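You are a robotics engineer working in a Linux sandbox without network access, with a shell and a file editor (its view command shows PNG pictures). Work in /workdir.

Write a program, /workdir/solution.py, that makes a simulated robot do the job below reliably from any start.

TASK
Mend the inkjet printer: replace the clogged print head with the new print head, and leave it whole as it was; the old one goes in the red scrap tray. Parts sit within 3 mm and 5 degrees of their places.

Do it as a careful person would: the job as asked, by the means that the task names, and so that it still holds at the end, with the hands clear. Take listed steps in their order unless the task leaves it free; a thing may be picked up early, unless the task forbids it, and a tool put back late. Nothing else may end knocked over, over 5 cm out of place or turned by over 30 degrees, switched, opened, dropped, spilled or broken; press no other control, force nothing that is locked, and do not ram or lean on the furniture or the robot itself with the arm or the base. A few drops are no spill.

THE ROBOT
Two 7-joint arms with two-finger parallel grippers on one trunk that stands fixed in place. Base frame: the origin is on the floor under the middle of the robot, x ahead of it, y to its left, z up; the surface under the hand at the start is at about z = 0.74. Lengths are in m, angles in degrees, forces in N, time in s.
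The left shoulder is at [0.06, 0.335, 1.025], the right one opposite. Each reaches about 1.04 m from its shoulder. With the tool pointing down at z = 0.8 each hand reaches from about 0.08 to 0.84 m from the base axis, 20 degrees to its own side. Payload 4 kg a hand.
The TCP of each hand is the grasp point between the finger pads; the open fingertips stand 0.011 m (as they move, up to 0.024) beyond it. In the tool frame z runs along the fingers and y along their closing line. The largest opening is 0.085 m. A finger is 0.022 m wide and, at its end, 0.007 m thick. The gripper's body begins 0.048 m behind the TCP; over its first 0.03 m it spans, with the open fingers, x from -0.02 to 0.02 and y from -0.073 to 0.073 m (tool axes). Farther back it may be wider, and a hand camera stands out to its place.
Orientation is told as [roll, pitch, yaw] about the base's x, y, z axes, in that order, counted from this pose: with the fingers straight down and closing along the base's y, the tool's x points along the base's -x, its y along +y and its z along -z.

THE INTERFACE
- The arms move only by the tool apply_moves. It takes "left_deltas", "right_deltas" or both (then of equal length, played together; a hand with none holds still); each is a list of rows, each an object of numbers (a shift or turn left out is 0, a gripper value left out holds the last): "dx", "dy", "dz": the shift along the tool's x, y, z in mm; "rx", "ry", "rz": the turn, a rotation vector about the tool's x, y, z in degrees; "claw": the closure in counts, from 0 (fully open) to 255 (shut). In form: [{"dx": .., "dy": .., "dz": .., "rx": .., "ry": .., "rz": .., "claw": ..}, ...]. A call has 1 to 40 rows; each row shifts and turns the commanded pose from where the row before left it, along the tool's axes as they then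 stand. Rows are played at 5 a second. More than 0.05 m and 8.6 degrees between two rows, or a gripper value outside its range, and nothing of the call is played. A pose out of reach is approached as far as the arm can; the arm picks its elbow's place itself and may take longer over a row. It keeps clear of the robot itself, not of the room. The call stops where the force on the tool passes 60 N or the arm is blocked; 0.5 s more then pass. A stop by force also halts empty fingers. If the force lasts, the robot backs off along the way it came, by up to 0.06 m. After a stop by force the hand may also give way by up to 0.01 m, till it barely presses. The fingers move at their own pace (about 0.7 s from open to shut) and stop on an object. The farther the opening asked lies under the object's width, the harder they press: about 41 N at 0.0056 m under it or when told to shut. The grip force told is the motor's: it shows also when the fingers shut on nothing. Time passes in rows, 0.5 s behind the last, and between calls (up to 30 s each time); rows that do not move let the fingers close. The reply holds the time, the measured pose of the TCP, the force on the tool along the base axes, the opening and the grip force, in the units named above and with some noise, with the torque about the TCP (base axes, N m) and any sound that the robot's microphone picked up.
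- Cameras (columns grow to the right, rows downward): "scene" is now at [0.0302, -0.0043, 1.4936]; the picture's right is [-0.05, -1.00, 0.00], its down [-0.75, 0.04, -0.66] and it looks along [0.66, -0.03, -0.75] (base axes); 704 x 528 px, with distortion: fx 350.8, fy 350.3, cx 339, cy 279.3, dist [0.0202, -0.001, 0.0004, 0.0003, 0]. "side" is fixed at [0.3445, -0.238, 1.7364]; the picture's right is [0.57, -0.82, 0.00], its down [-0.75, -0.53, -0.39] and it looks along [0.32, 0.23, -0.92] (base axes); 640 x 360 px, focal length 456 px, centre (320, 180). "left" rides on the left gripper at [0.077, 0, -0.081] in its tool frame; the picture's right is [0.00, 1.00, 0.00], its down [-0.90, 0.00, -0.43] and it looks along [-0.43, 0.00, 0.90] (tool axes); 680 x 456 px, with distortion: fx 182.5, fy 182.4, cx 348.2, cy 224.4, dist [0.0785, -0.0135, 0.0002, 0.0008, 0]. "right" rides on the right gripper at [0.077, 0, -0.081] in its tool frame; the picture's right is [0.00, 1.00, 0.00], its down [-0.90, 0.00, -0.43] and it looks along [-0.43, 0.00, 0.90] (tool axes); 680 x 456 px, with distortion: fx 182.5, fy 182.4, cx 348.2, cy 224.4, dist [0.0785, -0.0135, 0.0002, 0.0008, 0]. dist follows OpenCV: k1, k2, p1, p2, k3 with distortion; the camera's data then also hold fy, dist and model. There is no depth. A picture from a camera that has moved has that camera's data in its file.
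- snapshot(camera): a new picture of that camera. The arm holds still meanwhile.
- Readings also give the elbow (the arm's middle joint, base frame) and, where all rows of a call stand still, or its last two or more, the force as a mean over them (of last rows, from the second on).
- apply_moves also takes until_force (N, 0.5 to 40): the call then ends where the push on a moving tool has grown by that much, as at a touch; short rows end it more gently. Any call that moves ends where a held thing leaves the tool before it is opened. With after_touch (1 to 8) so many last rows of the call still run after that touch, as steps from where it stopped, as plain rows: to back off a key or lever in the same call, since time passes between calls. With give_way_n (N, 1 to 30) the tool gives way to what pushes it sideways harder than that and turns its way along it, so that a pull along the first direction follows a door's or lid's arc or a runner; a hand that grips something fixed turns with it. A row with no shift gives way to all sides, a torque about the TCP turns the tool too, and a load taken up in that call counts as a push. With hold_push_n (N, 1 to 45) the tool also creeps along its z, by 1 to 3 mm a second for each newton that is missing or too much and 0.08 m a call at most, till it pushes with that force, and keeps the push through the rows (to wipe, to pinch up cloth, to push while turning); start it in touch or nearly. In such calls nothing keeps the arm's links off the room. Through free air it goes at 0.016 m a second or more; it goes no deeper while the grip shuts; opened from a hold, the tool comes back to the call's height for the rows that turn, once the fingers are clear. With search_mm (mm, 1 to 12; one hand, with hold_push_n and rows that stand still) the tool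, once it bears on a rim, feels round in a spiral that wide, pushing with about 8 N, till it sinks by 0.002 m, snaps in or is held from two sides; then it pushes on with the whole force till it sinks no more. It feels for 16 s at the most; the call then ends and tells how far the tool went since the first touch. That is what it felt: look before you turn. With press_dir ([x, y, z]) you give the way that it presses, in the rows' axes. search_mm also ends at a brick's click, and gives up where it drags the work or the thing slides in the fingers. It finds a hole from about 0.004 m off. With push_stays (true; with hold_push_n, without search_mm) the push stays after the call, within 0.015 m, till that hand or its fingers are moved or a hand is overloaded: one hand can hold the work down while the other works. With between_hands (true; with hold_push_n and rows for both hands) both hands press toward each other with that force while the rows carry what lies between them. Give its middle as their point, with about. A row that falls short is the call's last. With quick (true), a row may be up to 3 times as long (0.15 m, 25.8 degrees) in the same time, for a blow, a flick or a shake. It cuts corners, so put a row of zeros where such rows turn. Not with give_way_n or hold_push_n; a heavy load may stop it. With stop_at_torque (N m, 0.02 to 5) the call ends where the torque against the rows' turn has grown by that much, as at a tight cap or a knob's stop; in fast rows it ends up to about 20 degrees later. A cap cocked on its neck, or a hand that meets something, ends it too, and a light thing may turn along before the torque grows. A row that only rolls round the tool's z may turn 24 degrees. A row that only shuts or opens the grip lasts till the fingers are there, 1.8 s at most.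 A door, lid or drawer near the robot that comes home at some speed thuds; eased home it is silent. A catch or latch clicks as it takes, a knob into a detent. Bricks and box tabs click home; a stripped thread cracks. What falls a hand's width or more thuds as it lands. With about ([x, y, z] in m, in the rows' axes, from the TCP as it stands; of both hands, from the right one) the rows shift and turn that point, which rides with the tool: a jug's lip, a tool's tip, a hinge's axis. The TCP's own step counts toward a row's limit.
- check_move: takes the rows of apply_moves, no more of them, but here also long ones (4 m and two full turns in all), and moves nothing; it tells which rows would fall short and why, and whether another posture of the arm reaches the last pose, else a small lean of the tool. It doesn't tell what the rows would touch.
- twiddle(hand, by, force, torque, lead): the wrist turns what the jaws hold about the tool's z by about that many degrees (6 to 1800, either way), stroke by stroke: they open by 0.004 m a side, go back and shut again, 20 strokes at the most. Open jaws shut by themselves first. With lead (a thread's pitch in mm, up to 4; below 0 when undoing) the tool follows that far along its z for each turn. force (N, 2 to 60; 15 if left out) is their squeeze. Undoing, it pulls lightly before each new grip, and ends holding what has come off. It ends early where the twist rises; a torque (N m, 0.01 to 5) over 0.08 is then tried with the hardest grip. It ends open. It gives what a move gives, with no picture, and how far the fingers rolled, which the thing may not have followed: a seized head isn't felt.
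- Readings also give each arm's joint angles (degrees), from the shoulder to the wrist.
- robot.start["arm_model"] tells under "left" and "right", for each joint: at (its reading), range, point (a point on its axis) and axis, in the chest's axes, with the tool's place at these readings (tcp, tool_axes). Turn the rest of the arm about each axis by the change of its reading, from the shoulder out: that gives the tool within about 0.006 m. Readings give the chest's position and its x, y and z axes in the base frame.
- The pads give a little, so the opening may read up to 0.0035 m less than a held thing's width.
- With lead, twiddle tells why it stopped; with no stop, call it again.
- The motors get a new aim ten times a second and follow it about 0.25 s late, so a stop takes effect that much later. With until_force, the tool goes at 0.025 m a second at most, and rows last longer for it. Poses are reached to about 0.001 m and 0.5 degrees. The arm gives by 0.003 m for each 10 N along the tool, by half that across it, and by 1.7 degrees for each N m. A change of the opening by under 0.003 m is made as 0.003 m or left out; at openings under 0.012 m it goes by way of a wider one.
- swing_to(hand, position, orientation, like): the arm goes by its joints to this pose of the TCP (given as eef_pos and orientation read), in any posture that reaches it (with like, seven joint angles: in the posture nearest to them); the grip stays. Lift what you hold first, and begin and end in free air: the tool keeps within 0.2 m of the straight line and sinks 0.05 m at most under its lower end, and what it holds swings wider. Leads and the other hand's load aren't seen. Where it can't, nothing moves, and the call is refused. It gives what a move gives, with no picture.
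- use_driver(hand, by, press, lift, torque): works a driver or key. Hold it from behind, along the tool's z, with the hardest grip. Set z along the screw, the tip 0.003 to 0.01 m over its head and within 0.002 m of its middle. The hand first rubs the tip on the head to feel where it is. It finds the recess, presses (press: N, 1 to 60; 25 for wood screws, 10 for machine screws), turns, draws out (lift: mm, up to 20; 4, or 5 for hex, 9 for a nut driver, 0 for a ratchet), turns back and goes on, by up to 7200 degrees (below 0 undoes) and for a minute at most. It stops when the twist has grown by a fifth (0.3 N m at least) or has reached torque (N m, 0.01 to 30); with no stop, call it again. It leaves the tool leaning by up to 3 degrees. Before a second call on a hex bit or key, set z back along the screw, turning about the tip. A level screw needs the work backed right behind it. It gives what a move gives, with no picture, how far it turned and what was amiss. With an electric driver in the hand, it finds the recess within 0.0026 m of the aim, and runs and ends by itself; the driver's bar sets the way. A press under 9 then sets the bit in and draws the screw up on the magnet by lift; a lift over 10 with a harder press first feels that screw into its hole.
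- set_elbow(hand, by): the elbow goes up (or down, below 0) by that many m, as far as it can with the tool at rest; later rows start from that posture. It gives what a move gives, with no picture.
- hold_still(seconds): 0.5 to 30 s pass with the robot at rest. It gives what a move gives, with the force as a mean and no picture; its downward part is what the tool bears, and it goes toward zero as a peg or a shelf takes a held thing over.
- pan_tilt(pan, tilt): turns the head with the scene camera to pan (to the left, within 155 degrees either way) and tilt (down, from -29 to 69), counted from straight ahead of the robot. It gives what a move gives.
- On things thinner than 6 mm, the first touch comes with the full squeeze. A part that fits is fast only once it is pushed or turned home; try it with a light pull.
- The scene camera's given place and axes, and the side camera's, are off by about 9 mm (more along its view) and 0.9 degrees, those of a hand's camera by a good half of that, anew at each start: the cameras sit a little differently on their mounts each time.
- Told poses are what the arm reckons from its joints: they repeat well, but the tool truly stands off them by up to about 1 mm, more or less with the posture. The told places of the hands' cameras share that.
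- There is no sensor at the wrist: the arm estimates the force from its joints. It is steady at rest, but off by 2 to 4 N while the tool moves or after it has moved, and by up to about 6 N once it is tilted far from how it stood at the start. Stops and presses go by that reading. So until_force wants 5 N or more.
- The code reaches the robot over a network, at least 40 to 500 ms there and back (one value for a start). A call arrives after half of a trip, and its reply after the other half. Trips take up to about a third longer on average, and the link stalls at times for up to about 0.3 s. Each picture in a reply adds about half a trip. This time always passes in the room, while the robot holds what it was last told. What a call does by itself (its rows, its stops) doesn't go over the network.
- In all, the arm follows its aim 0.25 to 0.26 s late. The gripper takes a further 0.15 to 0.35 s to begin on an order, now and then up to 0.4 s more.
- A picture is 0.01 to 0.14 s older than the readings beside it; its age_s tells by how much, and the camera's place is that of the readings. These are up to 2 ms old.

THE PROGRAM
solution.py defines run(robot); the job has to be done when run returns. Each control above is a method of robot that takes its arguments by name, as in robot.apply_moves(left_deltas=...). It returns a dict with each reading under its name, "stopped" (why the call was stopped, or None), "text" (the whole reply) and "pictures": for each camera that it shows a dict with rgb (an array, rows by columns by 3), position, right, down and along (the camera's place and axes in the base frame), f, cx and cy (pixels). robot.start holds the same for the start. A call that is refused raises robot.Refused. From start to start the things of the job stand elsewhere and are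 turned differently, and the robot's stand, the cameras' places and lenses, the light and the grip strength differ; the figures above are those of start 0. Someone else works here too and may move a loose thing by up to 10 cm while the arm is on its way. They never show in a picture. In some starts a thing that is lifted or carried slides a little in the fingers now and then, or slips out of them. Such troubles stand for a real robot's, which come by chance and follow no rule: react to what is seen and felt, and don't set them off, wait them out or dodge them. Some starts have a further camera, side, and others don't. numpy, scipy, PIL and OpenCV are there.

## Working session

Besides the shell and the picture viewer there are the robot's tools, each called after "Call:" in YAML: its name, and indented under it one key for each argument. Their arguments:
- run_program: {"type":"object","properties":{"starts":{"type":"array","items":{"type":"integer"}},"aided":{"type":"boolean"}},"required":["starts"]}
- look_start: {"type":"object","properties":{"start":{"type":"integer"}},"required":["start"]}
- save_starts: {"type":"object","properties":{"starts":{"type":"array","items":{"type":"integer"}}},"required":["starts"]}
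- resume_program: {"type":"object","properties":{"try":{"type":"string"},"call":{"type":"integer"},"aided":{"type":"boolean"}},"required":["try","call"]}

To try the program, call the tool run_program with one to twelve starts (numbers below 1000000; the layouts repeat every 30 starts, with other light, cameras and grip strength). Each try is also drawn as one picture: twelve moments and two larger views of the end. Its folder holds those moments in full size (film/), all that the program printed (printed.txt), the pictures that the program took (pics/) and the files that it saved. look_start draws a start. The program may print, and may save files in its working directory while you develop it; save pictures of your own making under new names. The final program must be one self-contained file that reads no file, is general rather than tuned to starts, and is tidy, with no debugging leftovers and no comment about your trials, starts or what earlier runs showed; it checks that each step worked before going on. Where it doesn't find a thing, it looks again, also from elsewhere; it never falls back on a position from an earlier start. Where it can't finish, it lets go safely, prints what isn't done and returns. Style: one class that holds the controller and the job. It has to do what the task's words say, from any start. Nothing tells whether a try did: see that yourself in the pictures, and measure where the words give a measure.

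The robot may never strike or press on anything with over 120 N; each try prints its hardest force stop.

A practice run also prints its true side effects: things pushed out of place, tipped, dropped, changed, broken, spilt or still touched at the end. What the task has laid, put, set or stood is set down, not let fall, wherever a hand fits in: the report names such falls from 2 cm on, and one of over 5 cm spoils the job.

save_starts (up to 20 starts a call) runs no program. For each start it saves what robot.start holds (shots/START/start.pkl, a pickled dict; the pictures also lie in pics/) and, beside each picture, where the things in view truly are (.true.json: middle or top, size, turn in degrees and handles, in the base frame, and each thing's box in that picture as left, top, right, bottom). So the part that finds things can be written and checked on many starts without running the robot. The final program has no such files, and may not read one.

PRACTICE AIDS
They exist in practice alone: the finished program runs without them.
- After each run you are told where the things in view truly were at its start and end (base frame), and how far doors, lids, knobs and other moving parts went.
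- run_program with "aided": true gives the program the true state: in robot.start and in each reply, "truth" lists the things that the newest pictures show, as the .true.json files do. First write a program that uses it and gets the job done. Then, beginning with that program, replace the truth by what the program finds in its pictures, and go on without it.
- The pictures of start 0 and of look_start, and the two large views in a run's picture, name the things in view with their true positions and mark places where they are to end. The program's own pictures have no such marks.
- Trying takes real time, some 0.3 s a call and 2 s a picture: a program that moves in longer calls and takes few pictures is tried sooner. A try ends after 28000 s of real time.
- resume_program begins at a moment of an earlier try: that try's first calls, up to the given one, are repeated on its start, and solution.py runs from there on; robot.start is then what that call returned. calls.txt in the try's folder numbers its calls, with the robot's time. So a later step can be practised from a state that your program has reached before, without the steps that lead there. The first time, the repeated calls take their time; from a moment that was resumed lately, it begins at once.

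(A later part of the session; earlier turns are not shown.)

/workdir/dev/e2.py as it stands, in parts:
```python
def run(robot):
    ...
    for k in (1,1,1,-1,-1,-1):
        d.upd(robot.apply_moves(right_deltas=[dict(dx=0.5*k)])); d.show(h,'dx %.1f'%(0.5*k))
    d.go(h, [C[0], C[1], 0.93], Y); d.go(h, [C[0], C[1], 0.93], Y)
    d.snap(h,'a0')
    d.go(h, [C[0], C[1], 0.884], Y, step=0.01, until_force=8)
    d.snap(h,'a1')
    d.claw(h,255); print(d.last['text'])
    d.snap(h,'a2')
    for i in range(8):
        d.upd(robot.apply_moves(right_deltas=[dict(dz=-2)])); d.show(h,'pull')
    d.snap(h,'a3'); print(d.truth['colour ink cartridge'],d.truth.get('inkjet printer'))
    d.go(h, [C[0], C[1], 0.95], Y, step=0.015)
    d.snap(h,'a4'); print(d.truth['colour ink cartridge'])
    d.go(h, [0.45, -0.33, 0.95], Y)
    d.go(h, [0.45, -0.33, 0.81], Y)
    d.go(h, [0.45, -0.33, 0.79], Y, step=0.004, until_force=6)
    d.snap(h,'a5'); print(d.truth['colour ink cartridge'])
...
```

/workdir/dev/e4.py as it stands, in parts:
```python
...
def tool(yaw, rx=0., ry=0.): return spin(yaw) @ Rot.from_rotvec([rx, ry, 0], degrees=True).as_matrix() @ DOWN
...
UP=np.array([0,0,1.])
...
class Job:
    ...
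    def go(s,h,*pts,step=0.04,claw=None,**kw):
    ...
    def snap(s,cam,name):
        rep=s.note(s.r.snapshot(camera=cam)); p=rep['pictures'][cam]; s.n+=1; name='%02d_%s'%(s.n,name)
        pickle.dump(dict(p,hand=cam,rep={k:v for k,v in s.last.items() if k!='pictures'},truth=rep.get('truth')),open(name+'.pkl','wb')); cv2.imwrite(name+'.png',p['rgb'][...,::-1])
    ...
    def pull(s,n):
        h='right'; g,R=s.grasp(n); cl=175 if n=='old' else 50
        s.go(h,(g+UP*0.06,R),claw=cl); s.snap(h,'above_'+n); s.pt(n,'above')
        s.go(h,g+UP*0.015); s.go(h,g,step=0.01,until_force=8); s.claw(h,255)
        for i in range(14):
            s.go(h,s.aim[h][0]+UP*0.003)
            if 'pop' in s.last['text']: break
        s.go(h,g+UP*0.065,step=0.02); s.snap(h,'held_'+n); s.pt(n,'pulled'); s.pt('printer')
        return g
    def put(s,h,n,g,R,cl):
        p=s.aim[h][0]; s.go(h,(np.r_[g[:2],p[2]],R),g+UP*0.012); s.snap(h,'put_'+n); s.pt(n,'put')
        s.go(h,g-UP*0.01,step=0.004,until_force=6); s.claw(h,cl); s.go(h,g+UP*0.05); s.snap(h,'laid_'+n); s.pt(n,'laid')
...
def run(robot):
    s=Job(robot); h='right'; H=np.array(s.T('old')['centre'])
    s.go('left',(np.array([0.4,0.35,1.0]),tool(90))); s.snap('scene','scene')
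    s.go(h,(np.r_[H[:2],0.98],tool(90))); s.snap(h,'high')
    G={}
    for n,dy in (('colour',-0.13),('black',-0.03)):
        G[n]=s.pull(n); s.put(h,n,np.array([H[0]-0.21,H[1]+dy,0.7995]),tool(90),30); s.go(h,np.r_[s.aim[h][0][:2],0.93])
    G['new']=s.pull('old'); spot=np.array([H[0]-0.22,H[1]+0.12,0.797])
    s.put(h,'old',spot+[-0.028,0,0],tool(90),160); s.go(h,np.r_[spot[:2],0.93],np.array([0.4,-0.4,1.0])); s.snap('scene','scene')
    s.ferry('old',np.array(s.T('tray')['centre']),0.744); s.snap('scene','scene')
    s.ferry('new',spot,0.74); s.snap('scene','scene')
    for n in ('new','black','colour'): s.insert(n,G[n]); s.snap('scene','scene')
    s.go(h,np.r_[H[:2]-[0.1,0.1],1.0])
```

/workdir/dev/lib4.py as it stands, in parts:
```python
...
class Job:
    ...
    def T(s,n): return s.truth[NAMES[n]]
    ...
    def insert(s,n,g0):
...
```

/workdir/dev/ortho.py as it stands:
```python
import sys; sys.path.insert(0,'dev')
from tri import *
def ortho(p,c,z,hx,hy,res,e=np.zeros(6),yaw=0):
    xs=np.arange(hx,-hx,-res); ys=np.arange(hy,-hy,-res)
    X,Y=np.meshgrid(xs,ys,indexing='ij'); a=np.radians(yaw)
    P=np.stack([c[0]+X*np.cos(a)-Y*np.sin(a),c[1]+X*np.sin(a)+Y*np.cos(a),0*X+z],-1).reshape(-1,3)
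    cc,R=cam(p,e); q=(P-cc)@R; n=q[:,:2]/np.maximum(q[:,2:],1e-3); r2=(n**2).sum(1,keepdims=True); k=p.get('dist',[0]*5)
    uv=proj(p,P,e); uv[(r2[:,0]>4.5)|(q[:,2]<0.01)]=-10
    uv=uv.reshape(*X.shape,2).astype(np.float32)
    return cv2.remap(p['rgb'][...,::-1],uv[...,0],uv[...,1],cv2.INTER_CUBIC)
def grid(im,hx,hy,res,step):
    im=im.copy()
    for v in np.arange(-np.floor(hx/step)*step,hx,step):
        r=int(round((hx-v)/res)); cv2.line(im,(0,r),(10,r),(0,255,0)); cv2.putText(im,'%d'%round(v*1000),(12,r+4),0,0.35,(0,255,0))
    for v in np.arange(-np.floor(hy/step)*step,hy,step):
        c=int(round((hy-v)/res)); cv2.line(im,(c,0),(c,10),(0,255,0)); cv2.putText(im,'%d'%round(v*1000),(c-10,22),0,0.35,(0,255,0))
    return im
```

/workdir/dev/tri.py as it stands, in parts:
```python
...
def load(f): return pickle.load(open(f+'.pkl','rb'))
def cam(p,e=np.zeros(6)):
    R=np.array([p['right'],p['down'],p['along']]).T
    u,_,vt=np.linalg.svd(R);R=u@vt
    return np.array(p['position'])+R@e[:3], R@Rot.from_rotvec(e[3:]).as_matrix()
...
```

Call:
run_program:
  starts: [0]
  aided: true

```text
start 0: the program ran to its end; ended at 124 s after 73 calls; force stops 0; side effects: none; picture: runs/008_start0/film.png
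truly, at the start (base frame, m): new print head middle [0.768, 0.072, 0.765], turned -1.0 degrees; black ink cartridge middle [0.671, -0.224, 0.85], turned -90.0 degrees; colour ink cartridge middle [0.671, -0.251, 0.85], turned -90.0 degrees; clogged print head middle [0.666, -0.24, 0.835], turned -90.0 degrees; scrap tray top [0.62, 0.055, 0.744], turned -90.0 degrees; red scrap tray middle [0.62, 0.055, 0.755], turned -90.0 degrees; inkjet printer middle [0.69, -0.24, 0.802], turned -90.0 degrees; key cap middle [0.573, -0.661, 0.746], turned -116.0 degrees; key cap middle [0.632, -0.662, 0.746], turned -125.0 degrees
truly, at the end (base frame, m): new print head middle [0.768, 0.072, 0.765], turned -1.0 degrees; black ink cartridge middle [0.671, -0.224, 0.85], turned -90.0 degrees; colour ink cartridge middle [0.671, -0.251, 0.85], turned -90.0 degrees; clogged print head middle [0.666, -0.24, 0.835], turned -90.0 degrees; scrap tray top [0.62, 0.055, 0.744], turned -90.0 degrees; inkjet printer middle [0.69, -0.24, 0.802], turned -90.0 degrees; red scrap tray middle [0.62, 0.055, 0.755], turned -90.0 degrees; leaflet middle [0.938, 0.063, 0.873], turned -92.0 degrees; key cap middle [0.683, -0.662, 0.746], turned -59.0 degrees; key cap middle [0.632, -0.662, 0.746], turned -125.0 degrees
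.0, 90.2] F [0.5, -0.2, 0.6] w 0.0 30.3 j7 -57.7  
go [ 0.574 -0.29   0.92 ] | t 89.1 r [0.5735, -0.2902, 0.9208] [0.0, 0.0, 90.1] F [1.3, -0.1, -0.2] w 0.0 29.4 j7 -62.0  
go [ 0.656 -0.33   0.92 ] | t 92.4 r [0.6555, -0.3311, 0.9198] [0.2, 0.1, 0.0] F [0.9, -0.2, -0.4] w 0.0 30.2 j7 -147.4  
go [ 0.656 -0.33   0.75 ] | t 99.1 r [0.6557, -0.3291, 0.8123] [0.2, 0.1, 0.2] F [0.7, -1.2, 1.1] w 0.0 30.0 j7 -143.1 stopped in row 29 (right hand): the force on the tool changed by as much as was asked; the commanded pose now  
PROBE floor | t 100.3 r [0.6558, -0.33, 0.8125] [0.2, 0.1, 0.2] F [0.2, -0.5, 1.0] w 0.0 29.8 j7 -143.0  
go [ 0.656 -0.33   0.92 ] | t 102.5 r [0.6555, -0.3287, 0.9195] [0.2, 0.1, 0.2] F [0.8, -0.4, -0.1] w 0.0 30.0 j7 -147.5  
go [ 0.646 -0.417  0.92 ] | t 104.7 r [0.6463, -0.4164, 0.9199] [0.2, 0.1, 0.2] F [2.2, -0.3, 0.8] w 0.0 29.1 j7 -138.9  
go [ 0.646 -0.417  0.75 ] | t 108.3 r [0.6459, -0.4163, 0.8723] [0.2, 0.1, 0.2] F [1.0, -0.6, 1.3] w 0.0 29.3 j7 -137.0 stopped in row 14 (right hand): the force on the tool changed by as much as was asked; the commanded pose now  
PROBE side | t 109.7 r [0.6461, -0.4164, 0.8723] [0.3, 0.1, 0.2] F [1.4, -0.7, 0.6] w 0.0 29.9 j7 -137.0  
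go [ 0.646 -0.417  0.92 ] | t 110.8 r [0.6463, -0.4173, 0.92] [0.2, 0.1, 0.2] F [0.5, -0.4, -0.4] w 0.0 29.4 j7 -139.4  
go [ 0.741 -0.26   0.92 ] | t 112.7 r [0.7408, -0.26, 0.9194] [-0.1, 0.3, 0.1] F [1.2, -1.3, -1.0] w 0.0 30.5 j7 -171.5  
go [ 0.741 -0.26   0.75 ] | t 115.6 r [0.741, -0.2589, 0.8894] [0.2, 0.1, 0.2] F [0.9, -0.1, 1.5] w 0.0 30.2 j7 -168.5 stopped in row 10 (right hand): the force on the tool changed by as much as was asked; the commanded pose now  
PROBE rear | t 116.9 r [0.7411, -0.259, 0.8894] [0.2, 0.1, 0.2] F [1.4, -0.2, 0.8] w 0.0 30.5 j7 -168.5  
go [ 0.741 -0.26   0.92 ] | t 118.1 r [0.7409, -0.2598, 0.9198] [0.2, 0.1, 0.2] F [1.1, -0.9, -0.4] w 0.0 30.6 j7 -170.8  
go [ 0.671 -0.251  0.92 ] | t 119.4 r [0.671, -0.2504, 0.92] [0.3, -0.2, 0.2] F [1.1, 0.1, -0.8] w 0.0 29.8 j7 -157.7  
go [ 0.671 -0.251  0.75 ] | t 121.7 r [0.6708, -0.2506, 0.9009] [0.2, 0.1, 0.2] F [0.2, -0.1, 1.3] w 0.0 29.8 j7 -157.1 stopped in row 7 (right hand): the force on the tool changed by as much as was asked; the commanded pose now l 
PROBE top | t 123.0 r [0.6709, -0.2507, 0.9009] [0.2, 0.1, 0.2] F [0.7, -0.2, 0.6] w 0.0 29.7 j7 -157.1  
go [ 0.671 -0.251  0.92 ] | t 123.9 r [0.6704, -0.2503, 0.9201] [0.2, 0.1, 0.2] F [0.9, -0.1, -1.2] w 0.0 29.9 j7 -158.1
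```

```bash
cd /workdir; R=runs/008_start0; grep PROBE $R/printed.txt | cut -c1-90; python3 - <<'EOF'
import sys,glob; sys.path.insert(0,'dev')
from ortho import *
fs=sorted(glob.glob('runs/008_start0/*_v.pkl')); ps=[load(f[:-4]) for f in fs]
for p in ps:
    t=np.array(p['rep']['right_eef_pos']); R=ori(*p['rep']['right_orientation']); c,Rc=cam(p)
    print(np.round(R.T@(c-t)*1000,1),np.round(Rot.from_matrix(R.T@Rc).as_euler('ZXY',degrees=True),2),p['rep']['right_orientation'])
e=np.r_[np.array([-0.47,-3.3,-0.49])/1000+np.array([0,-0.43,0.903])*-0.0086,np.radians([-0.03,0.02,0.38])]
print(e)
ims=[grid(ortho(p,[0.666,-0.24],0.876,0.045,0.035,0.0002,e),0.045,0.035,0.0002,0.01) for p in ps[:14]]
ims.append(ims[0]*0)
cv2.imwrite('pics/m.png',np.vstack([np.hstack(ims[i:i+5]) for i in (0,5,10)]))
EOF
```

```text
PROBE table | t 78.5 r [0.4653, -0.239, 0.7641] [0.0, -0.1, 90.2] F [2.6, -0.5, -0.7] w 0.
PROBE front | t 87.7 r [0.5736, -0.2897, 0.8482] [0.0, 0.0, 90.2] F [0.5, -0.2, 0.6] w 0.0
PROBE floor | t 100.3 r [0.6558, -0.33, 0.8125] [0.2, 0.1, 0.2] F [0.2, -0.5, 1.0] w 0.0 2
PROBE side | t 109.7 r [0.6461, -0.4164, 0.8723] [0.3, 0.1, 0.2] F [1.4, -0.7, 0.6] w 0.0 
PROBE rear | t 116.9 r [0.7411, -0.259, 0.8894] [0.2, 0.1, 0.2] F [1.4, -0.2, 0.8] w 0.0 3
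PROBE top | t 123.0 r [0.6709, -0.2507, 0.9009] [0.2, 0.1, 0.2] F [0.7, -0.2, 0.6] w 0.0 2
[ 77.1  -0.6 -82.4] [ 9.003e+01 -2.541e+01 -4.000e-02] [-0.1, -0.1, 0.0]
[ 77.   -0.6 -82.3] [ 9.004e+01 -2.540e+01 -5.000e-02] [-0.1, -0.1, 0.0]
[ 77.1  -0.9 -82.5] [ 9.005e+01 -2.540e+01 -6.000e-02] [-0.1, -0.1, 0.0]
[ 77.6   0.2 -82.5] [ 9.009e+01 -2.543e+01  3.000e-02] [0.0, 0.1, 89.8]
[ 77.4   0.2 -82.3] [ 9.007e+01 -2.540e+01  1.000e-02] [0.0, 0.1, 89.8]
[ 77.9  -0.  -82.6] [ 90.11 -25.4    0.13] [0.0, 25.0, 90.0]
[ 77.2   0.1 -82.2] [ 9.010e+01 -2.546e+01  7.000e-02] [0.1, -19.8, 90.0]
[ 77.5   0.5 -82.3] [ 9.007e+01 -2.547e+01  1.000e-02] [18.2, -5.0, 89.1]
[ 77.7  -0.5 -82.2] [ 9.013e+01 -2.538e+01  9.000e-02] [-24.7, -0.2, 90.1]
[ 77.8  -0.  -82.1] [ 9.005e+01 -2.546e+01  3.000e-02] [-0.2, -0.3, 89.9]
[ 76.9   0.8 -82.4] [ 9.015e+01 -2.549e+01  4.000e-02] [-0.2, -0.2, -179.9]
[ 76.9   0.9 -82.4] [ 9.014e+01 -2.560e+01  1.000e-02] [-0.2, -0.1, -179.9]
[ 76.1  -0.1 -82.3] [ 90.09 -25.58  -0.1 ] [-0.1, 0.1, -90.2]
[ 76.4  -0.  -82.5] [ 90.08 -25.58  -0.12] [-0.1, 0.1, -90.2]
[ 76.7   1.  -82.4] [ 9.013e+01 -2.553e+01  4.000e-02] [-0.1, -0.1, -179.9]
[ 77.7   0.  -82.6] [ 90.14 -25.42   0.12] [0.0, -0.1, 90.1]
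[-0.00047     0.000398   -0.0082558  -0.0005236   0.00034907  0.00663225]
```

View /workdir/pics/m.png

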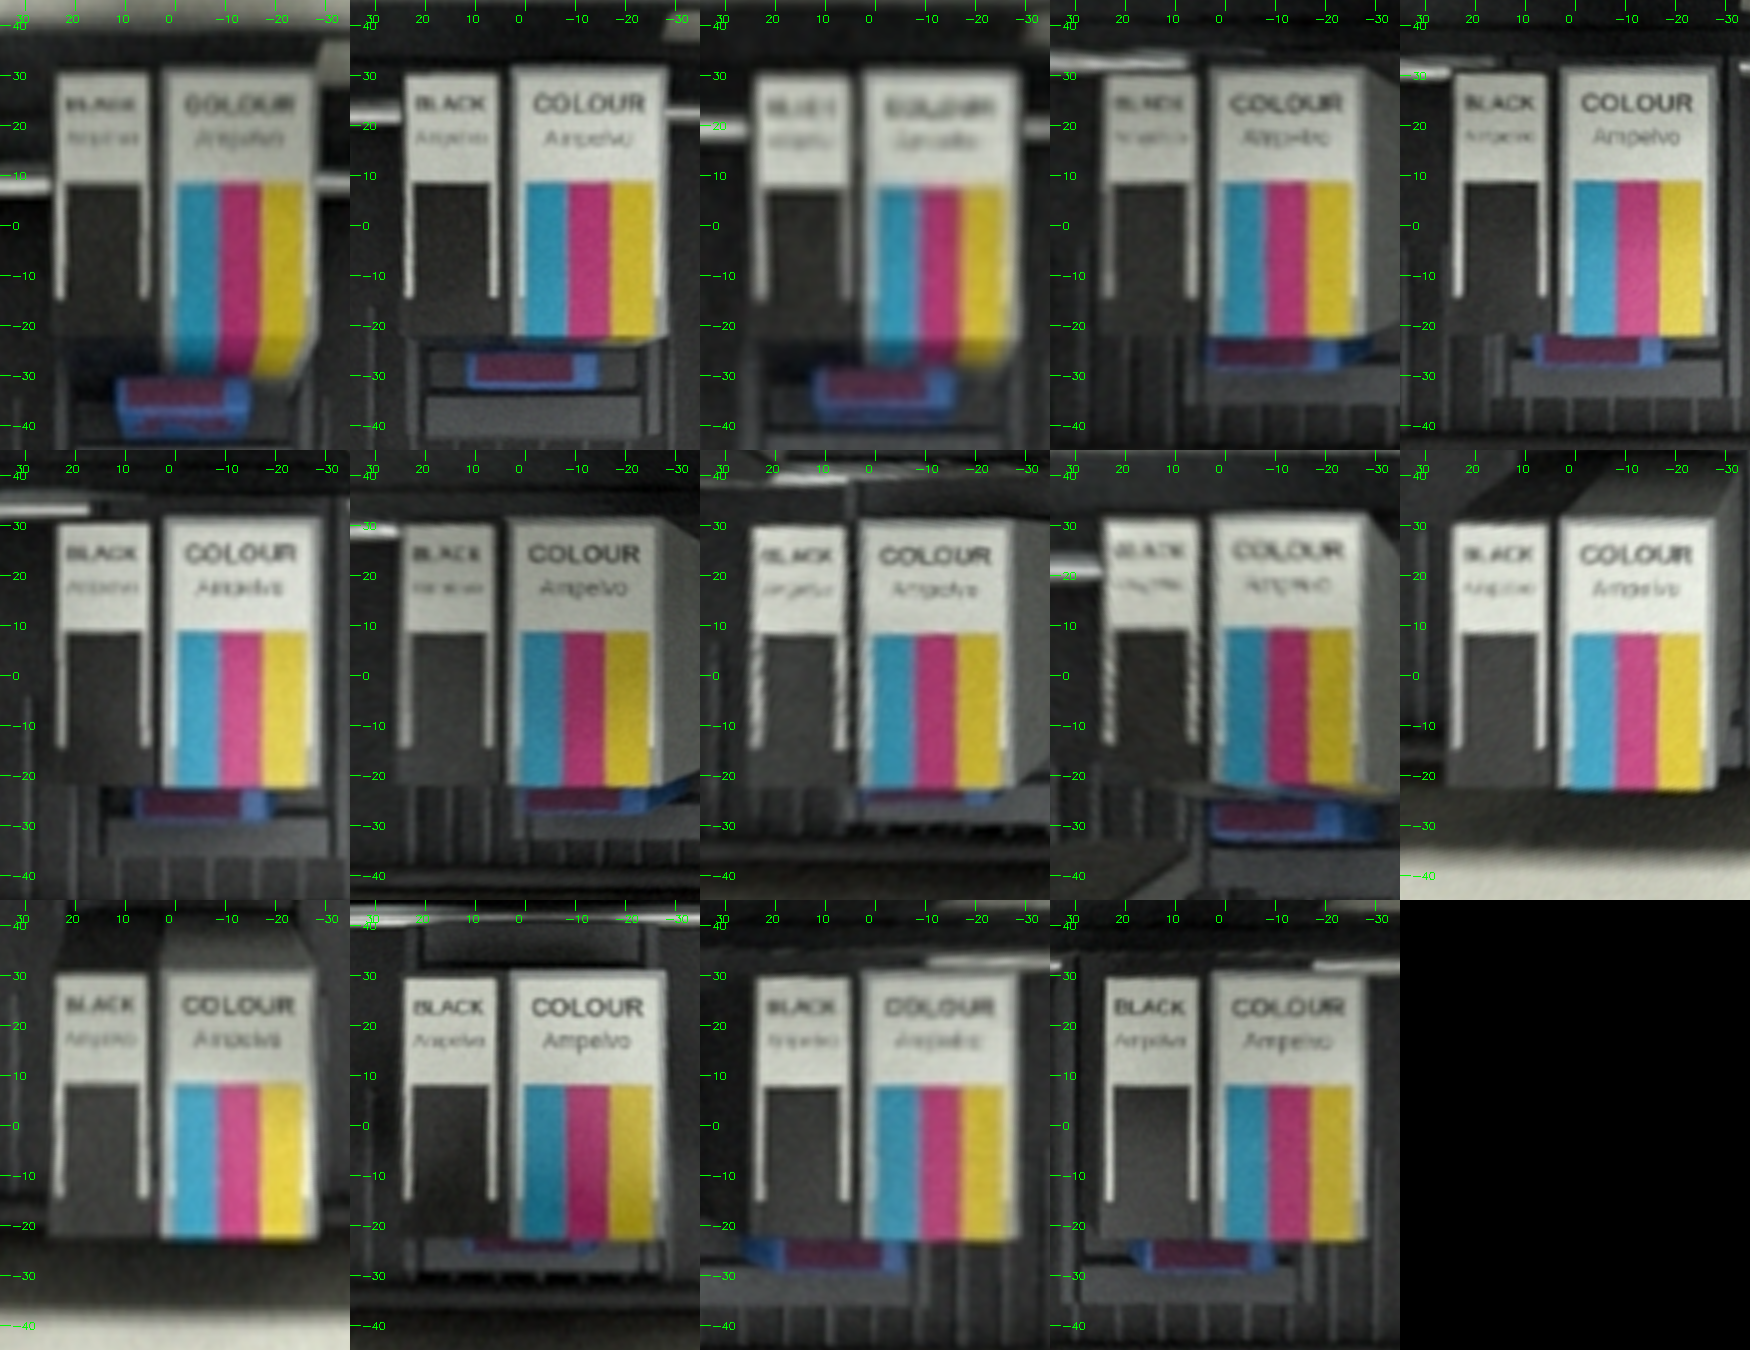

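```bash
cd /workdir; python3 - <<'EOF'
s=open('dev/e4.py').read()
s=s.replace("""    def put(s,h,n,g,R,cl):
        p=s.aim[h][0]; s.go(h,(np.r_[g[:2],p[2]],R),g+UP*0.012)""","""    def hold(s):
        H=np.r_[s.T('printer')['centre'][:2],0]+[-0.024,0,0]; h='left'
        lean=Rot.from_rotvec(np.radians(38)*np.array([-np.sin(np.radians(125)),np.cos(np.radians(125)),0])).as_matrix()
        R=lean@tool(35); tip=H+[-0.092,0.06,0.824+0.004]; g=tip-R[:,2]*0.024
        s.go(h,(g+UP*0.08,R),g+UP*0.012,claw=255); s.snap('scene','hold'); s.go(h,g-UP*0.01,step=0.004,until_force=6)
        s.go(h,s.aim[h][0]-UP*0.004); s.go(h,s.aim[h][0]-UP*0.003); s.snap('right','hold')
    def put(s,h,n,g,R,cl):
        p=s.aim[h][0]; via=[]
        if h=='left':
            H=np.array(s.T('printer')['centre']); w=np.array([H[0]-0.22,H[1]+0.29,0.875]); via=[np.r_[p[:2]-[0.02,0],0.875],w]; p=w
        s.go(h,*via,(np.r_[g[:2],p[2]],R),g+UP*0.012)""")
s=s.replace("    G={}\n","    G={}; s.hold()\n")
s=s.replace("""    G['new']=s.pull('old'); spot""","""    G['new']=s.pull('old'); s.go('left',s.aim['left'][0]+UP*0.1,(np.array([0.4,0.35,1.0]),tool(90))); spot""")
s=s.replace("(('colour',-0.13),('black',-0.03))","(('colour',-0.17),('black',-0.08))")
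s=s.replace("""            if 'pop' in s.last['text']: break
""","""            print('      left F',s.last['left_force'])
            if 'pop' in s.last['text']: break
        else: raise SystemExit('no pop')
""")
s=s.replace("for i in range(14):","for i in range(8):")
open('dev/e4.py','w').write(s)
EOF
cp dev/e4.py solution.py
```

```text
(no output)
```

Call:
run_program:
  starts: [1,2]
  aided: true

```text
start 1: the program ran to its end; ended at 229 s after 190 calls; force stops 0; side effects: none; picture: runs/009_start1/film.png
truly, at the start (base frame, m): new print head middle [0.696, 0.09, 0.765], turned -49.0 degrees; black ink cartridge middle [0.621, -0.174, 0.85], turned -90.0 degrees; colour ink cartridge middle [0.621, -0.201, 0.85], turned -90.0 degrees; clogged print head middle [0.616, -0.19, 0.835], turned -90.0 degrees; scrap tray top [0.57, 0.105, 0.744], turned -90.0 degrees; red scrap tray middle [0.57, 0.105, 0.755], turned -90.0 degrees; inkjet printer middle [0.64, -0.19, 0.802], turned -90.0 degrees
truly, at the end (base frame, m): new print head middle [0.615, -0.191, 0.835], turned -90.0 degrees; black ink cartridge middle [0.62, -0.174, 0.852], turned -90.0 degrees; colour ink cartridge middle [0.62, -0.202, 0.852], turned -89.0 degrees; clogged print head middle [0.572, 0.103, 0.769], turned 136.0 degrees; scrap tray top [0.57, 0.105, 0.744], turned -90.0 degrees; inkjet printer middle [0.639, -0.191, 0.802], turned -90.0 degrees; red scrap tray middle [0.57, 0.105, 0.755], turned -90.0 degrees; key cap middle [0.523, -0.611, 0.746], turned -116.0 degrees; key cap middle [0.582, -0.612, 0.746], turned -125.0 degrees; key cap middle [0.633, -0.612, 0.746], turned -59.0 degrees
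6, -0.3607, 0.7996] [0.2, 0.0, 90.2] F [0.8, -2.4, 2.0] w 0.0532 42.1 j7 -81.4  
go [ 0.407  -0.361   0.8395] | t 206.3 r [0.4063, -0.3611, 0.8401] [0.2, 0.0, 90.2] F [-0.3, -2.8, -0.1] w 0.0532 41.4 j7 -81.8  
   TRUE lifted colour [0.407, -0.361, 0.807] -90.0 0
go [ 0.621  -0.201   0.9435] | t 210.2 r [0.6202, -0.201, 0.9427] [0.2, 0.0, 90.1] F [-0.5, -1.1, 1.1] w 0.0532 40.8 j7 -101.8  
   TRUE over colour [0.62, -0.201, 0.909] -90.0 0
go [ 0.621  -0.201   0.8795] | t 214.8 r [0.6201, -0.2007, 0.8849] [0.2, 0.0, 90.2] F [-0.3, -1.9, 2.9] w 0.0532 41.4 j7 -101.4 stopped in row 17 (right hand): the force on the tool changed by as much as was asked; the commanded pose now  
   TRUE touch colour [0.62, -0.201, 0.852] -90.0 1
go [ 0.621  -0.201   0.8829] | t 216.0 r [0.6203, -0.2009, 0.8848] [0.2, 0.0, 90.2] F [-0.9, -2.2, 5.3] w 0.0532 41.5 j7 -101.4  
go [ 0.621  -0.201   0.8809] | t 216.8 r [0.6204, -0.2009, 0.8847] [0.2, 0.0, 90.1] F [-1.7, -2.3, 8.3] w 0.0532 42.1 j7 -101.3  
go [ 0.621  -0.201   0.8789] | t 217.7 r [0.6204, -0.2008, 0.8847] [0.2, 0.1, 90.1] F [-2.8, -3.5, 11.3] w 0.0532 41.9 j7 -101.4  
go [ 0.621  -0.201   0.8769] | t 218.6 r [0.6205, -0.201, 0.8847] [0.2, -0.1, 90.1] F [-3.8, -3.0, 14.5] w 0.0532 41.6 j7 -101.3  
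go [ 0.621  -0.201   0.8749] | t 219.6 r [0.6203, -0.2008, 0.8846] [0.0, 0.0, 90.1] F [-3.7, -4.0, 17.0] w 0.0532 41.4 j7 -101.4  
go [ 0.621  -0.201   0.8729] | t 220.4 r [0.6205, -0.2009, 0.8846] [0.2, 0.0, 90.1] F [-5.5, -3.5, 20.1] w 0.0532 41.6 j7 -101.3  
go [ 0.621  -0.201   0.8709] | t 221.2 r [0.6204, -0.2008, 0.8845] [0.0, 0.1, 90.1] F [-5.4, -4.2, 22.7] w 0.0532 41.9 j7 -101.4  
go [ 0.621  -0.201   0.8689] | t 222.1 r [0.6206, -0.2009, 0.8845] [0.2, 0.0, 90.1] F [-7.5, -4.0, 26.2] w 0.0532 41.9 j7 -101.3  
go [ 0.621  -0.201   0.8669] | t 223.0 r [0.6205, -0.2009, 0.8844] [0.0, 0.0, 90.1] F [-6.9, -3.9, 27.1] w 0.0532 41.4 j7 -101.3  
   TRUE pressed colour [0.621, -0.201, 0.851] -90.0 1
go [ 0.6205 -0.2009  0.8864] | t 224.1 r [0.6196, -0.2006, 0.885] [0.2, 0.2, 90.1] F [0.9, -3.0, 1.3] w 0.0532 41.1 j7 -101.5  
claw 50 | t 225.4 r [0.6196, -0.2008, 0.8867] [0.1, 0.2, 90.2] F [0.5, -2.2, 2.0] w 0.0692 0.2 j7 -101.4  
go [ 0.621  -0.201   0.9435] | t 227.2 r [0.6198, -0.2, 0.9429] [0.2, 0.2, 90.2] F [0.0, -1.4, 0.6] w 0.0692 0.1 j7 -101.4  
   TRUE done colour [0.62, -0.202, 0.852] -89.0 0
go [ 0.516 -0.29   1.   ] | t 229.2 r [0.5151, -0.2895, 0.9995] [0.0, 0.0, 90.2] F [0.0, -0.9, -0.7] w 0.0692 0.1 j7 -93.2

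start 2: the program ran to its end; ended at 264 s after 186 calls; force stops 0; side effects: none; picture: runs/009_start2/film.png
truly, at the start (base frame, m): new print head middle [0.73, 0.071, 0.765], turned -154.0 degrees; black ink cartridge middle [0.621, -0.224, 0.85], turned -90.0 degrees; colour ink cartridge middle [0.621, -0.251, 0.85], turned -90.0 degrees; clogged print head middle [0.616, -0.24, 0.835], turned -90.0 degrees; scrap tray top [0.57, 0.055, 0.744], turned -90.0 degrees; inkjet printer middle [0.64, -0.24, 0.802], turned -90.0 degrees; key cap middle [0.523, -0.662, 0.746], turned -116.0 degrees; red scrap tray middle [0.57, 0.055, 0.755], turned -90.0 degrees; key cap middle [0.582, -0.662, 0.746], turned -125.0 degrees; key cap middle [0.632, -0.662, 0.746], turned -59.0 degrees; key cap middle [0.527, -0.713, 0.746], turned -79.0 degrees; key cap middle [0.578, -0.715, 0.746], turned -107.0 degrees; key cap middle [0.632, -0.717, 0.746], turned -59.0 degrees
truly, at the end (base frame, m): new print head middle [0.614, -0.24, 0.835], turned -90.0 degrees; black ink cartridge middle [0.62, -0.224, 0.85], turned -90.0 degrees; colour ink cartridge middle [0.48, -0.322, 0.755], turned -110.0 degrees; clogged print head middle [0.573, 0.054, 0.769], turned 136.0 degrees; scrap tray top [0.57, 0.055, 0.744], turned -90.0 degrees; inkjet printer middle [0.638, -0.24, 0.802], turned -90.0 degrees; key cap middle [0.523, -0.662, 0.746], turned -116.0 degrees; key cap middle [0.582, -0.662, 0.746], turned -125.0 degrees; red scrap tray middle [0.57, 0.055, 0.755], turned -90.0 degrees; key cap middle [0.632, -0.662, 0.746], turned -59.0 degrees
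olour [0.407, -0.411, 0.766] -90.0 0
claw 255 | t 232.3 r [0.408, -0.4118, 0.8007] [0.1, 0.1, 90.1] F [0.6, 0.5, 0.4] w 0.0531 40.6 j7 -42.8  
go [ 0.407  -0.411   0.8395] | t 233.6 r [0.407, -0.412, 0.8412] [0.1, 0.1, 90.1] F [0.6, 0.9, 1.6] w 0.0531 40.9 j7 -48.0  
   TRUE lifted colour [0.407, -0.411, 0.806] -90.0 0
RESYNC
go [ 0.621  -0.251   0.9435] | t 236.2 r [0.5016, -0.3421, 0.9485] [0.4, 0.3, 90.0] F [0.3, 0.5, 0.7] w 0.0 14.4 j7 -68.5 stopped in row 7 (right hand): the held thing left the tool; the commanded pose is now the measured one thud
   TRUE over colour [0.48, -0.322, 0.755] -110.0 90
go [ 0.621  -0.251   0.8795] | t 246.6 r [0.6228, -0.2501, 0.8802] [0.4, 0.2, 90.0] F [-0.5, -0.1, 0.3] w 0.0 32.9 j7 -78.0  
   TRUE touch colour [0.48, -0.322, 0.755] -110.0 90
go [ 0.621  -0.251   0.8775] | t 248.1 r [0.6226, -0.2503, 0.878] [0.3, 0.2, 90.0] F [-0.9, 0.2, 0.1] w 0.0 33.6 j7 -77.9  
go [ 0.621  -0.251   0.8755] | t 249.1 r [0.6225, -0.2503, 0.8762] [0.3, 0.2, 90.0] F [-0.5, 0.2, 0.1] w 0.0 33.0 j7 -77.8  
go [ 0.621  -0.251   0.8735] | t 250.2 r [0.6226, -0.2502, 0.874] [0.4, 0.2, 90.0] F [0.1, -0.2, 0.0] w 0.0 32.8 j7 -77.8  
go [ 0.621  -0.251   0.8715] | t 251.2 r [0.6223, -0.2503, 0.8721] [0.4, 0.2, 90.0] F [0.1, 0.4, 0.5] w 0.0 33.1 j7 -77.7  
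go [ 0.621  -0.251   0.8695] | t 252.2 r [0.6225, -0.2504, 0.8701] [0.4, 0.2, 90.0] F [-0.3, -0.4, 0.3] w 0.0 32.8 j7 -77.6  
go [ 0.621  -0.251   0.8675] | t 253.3 r [0.6224, -0.2502, 0.8681] [0.3, 0.2, 90.0] F [-0.1, -0.2, -0.1] w 0.0 33.0 j7 -77.6  
go [ 0.621  -0.251   0.8655] | t 254.2 r [0.6225, -0.2502, 0.8661] [0.3, 0.2, 90.0] F [0.2, 0.3, 0.0] w 0.0 33.3 j7 -77.5  
go [ 0.621  -0.251   0.8635] | t 255.2 r [0.6225, -0.2505, 0.8641] [0.3, 0.2, 90.0] F [0.2, 0.1, 0.7] w 0.0 33.3 j7 -77.4  
go [ 0.621  -0.251   0.8615] | t 256.2 r [0.6223, -0.2503, 0.8619] [0.4, 0.2, 90.0] F [-0.2, 1.0, 1.3] w 0.0 33.2 j7 -77.4  
   TRUE pressed colour [0.48, -0.322, 0.755] -110.0 90
go [ 0.6223 -0.2503  0.8639] | t 257.7 r [0.6235, -0.2496, 0.8646] [0.3, 0.2, 90.0] F [-0.1, 0.4, 1.1] w 0.0 33.0 j7 -77.6  
claw 50 | t 259.6 r [0.6254, -0.2499, 0.8659] [0.1, 0.2, 89.9] F [3.2, -0.8, 1.3] w 0.0691 0.1 j7 -77.6  
go [ 0.621  -0.251   0.9435] | t 260.8 r [0.6221, -0.2503, 0.9446] [0.2, 0.2, 90.0] F [-0.3, 1.3, 0.2] w 0.068 0.1 j7 -80.3  
   TRUE done colour [0.48, -0.322, 0.755] -110.0 90
go [ 0.516 -0.34   1.   ] | t 263.4 r [0.5172, -0.3396, 1.0002] [0.1, 0.0, 90.0] F [-0.5, 0.2, 0.9] w 0.068 0.1 j7 -71.1
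```

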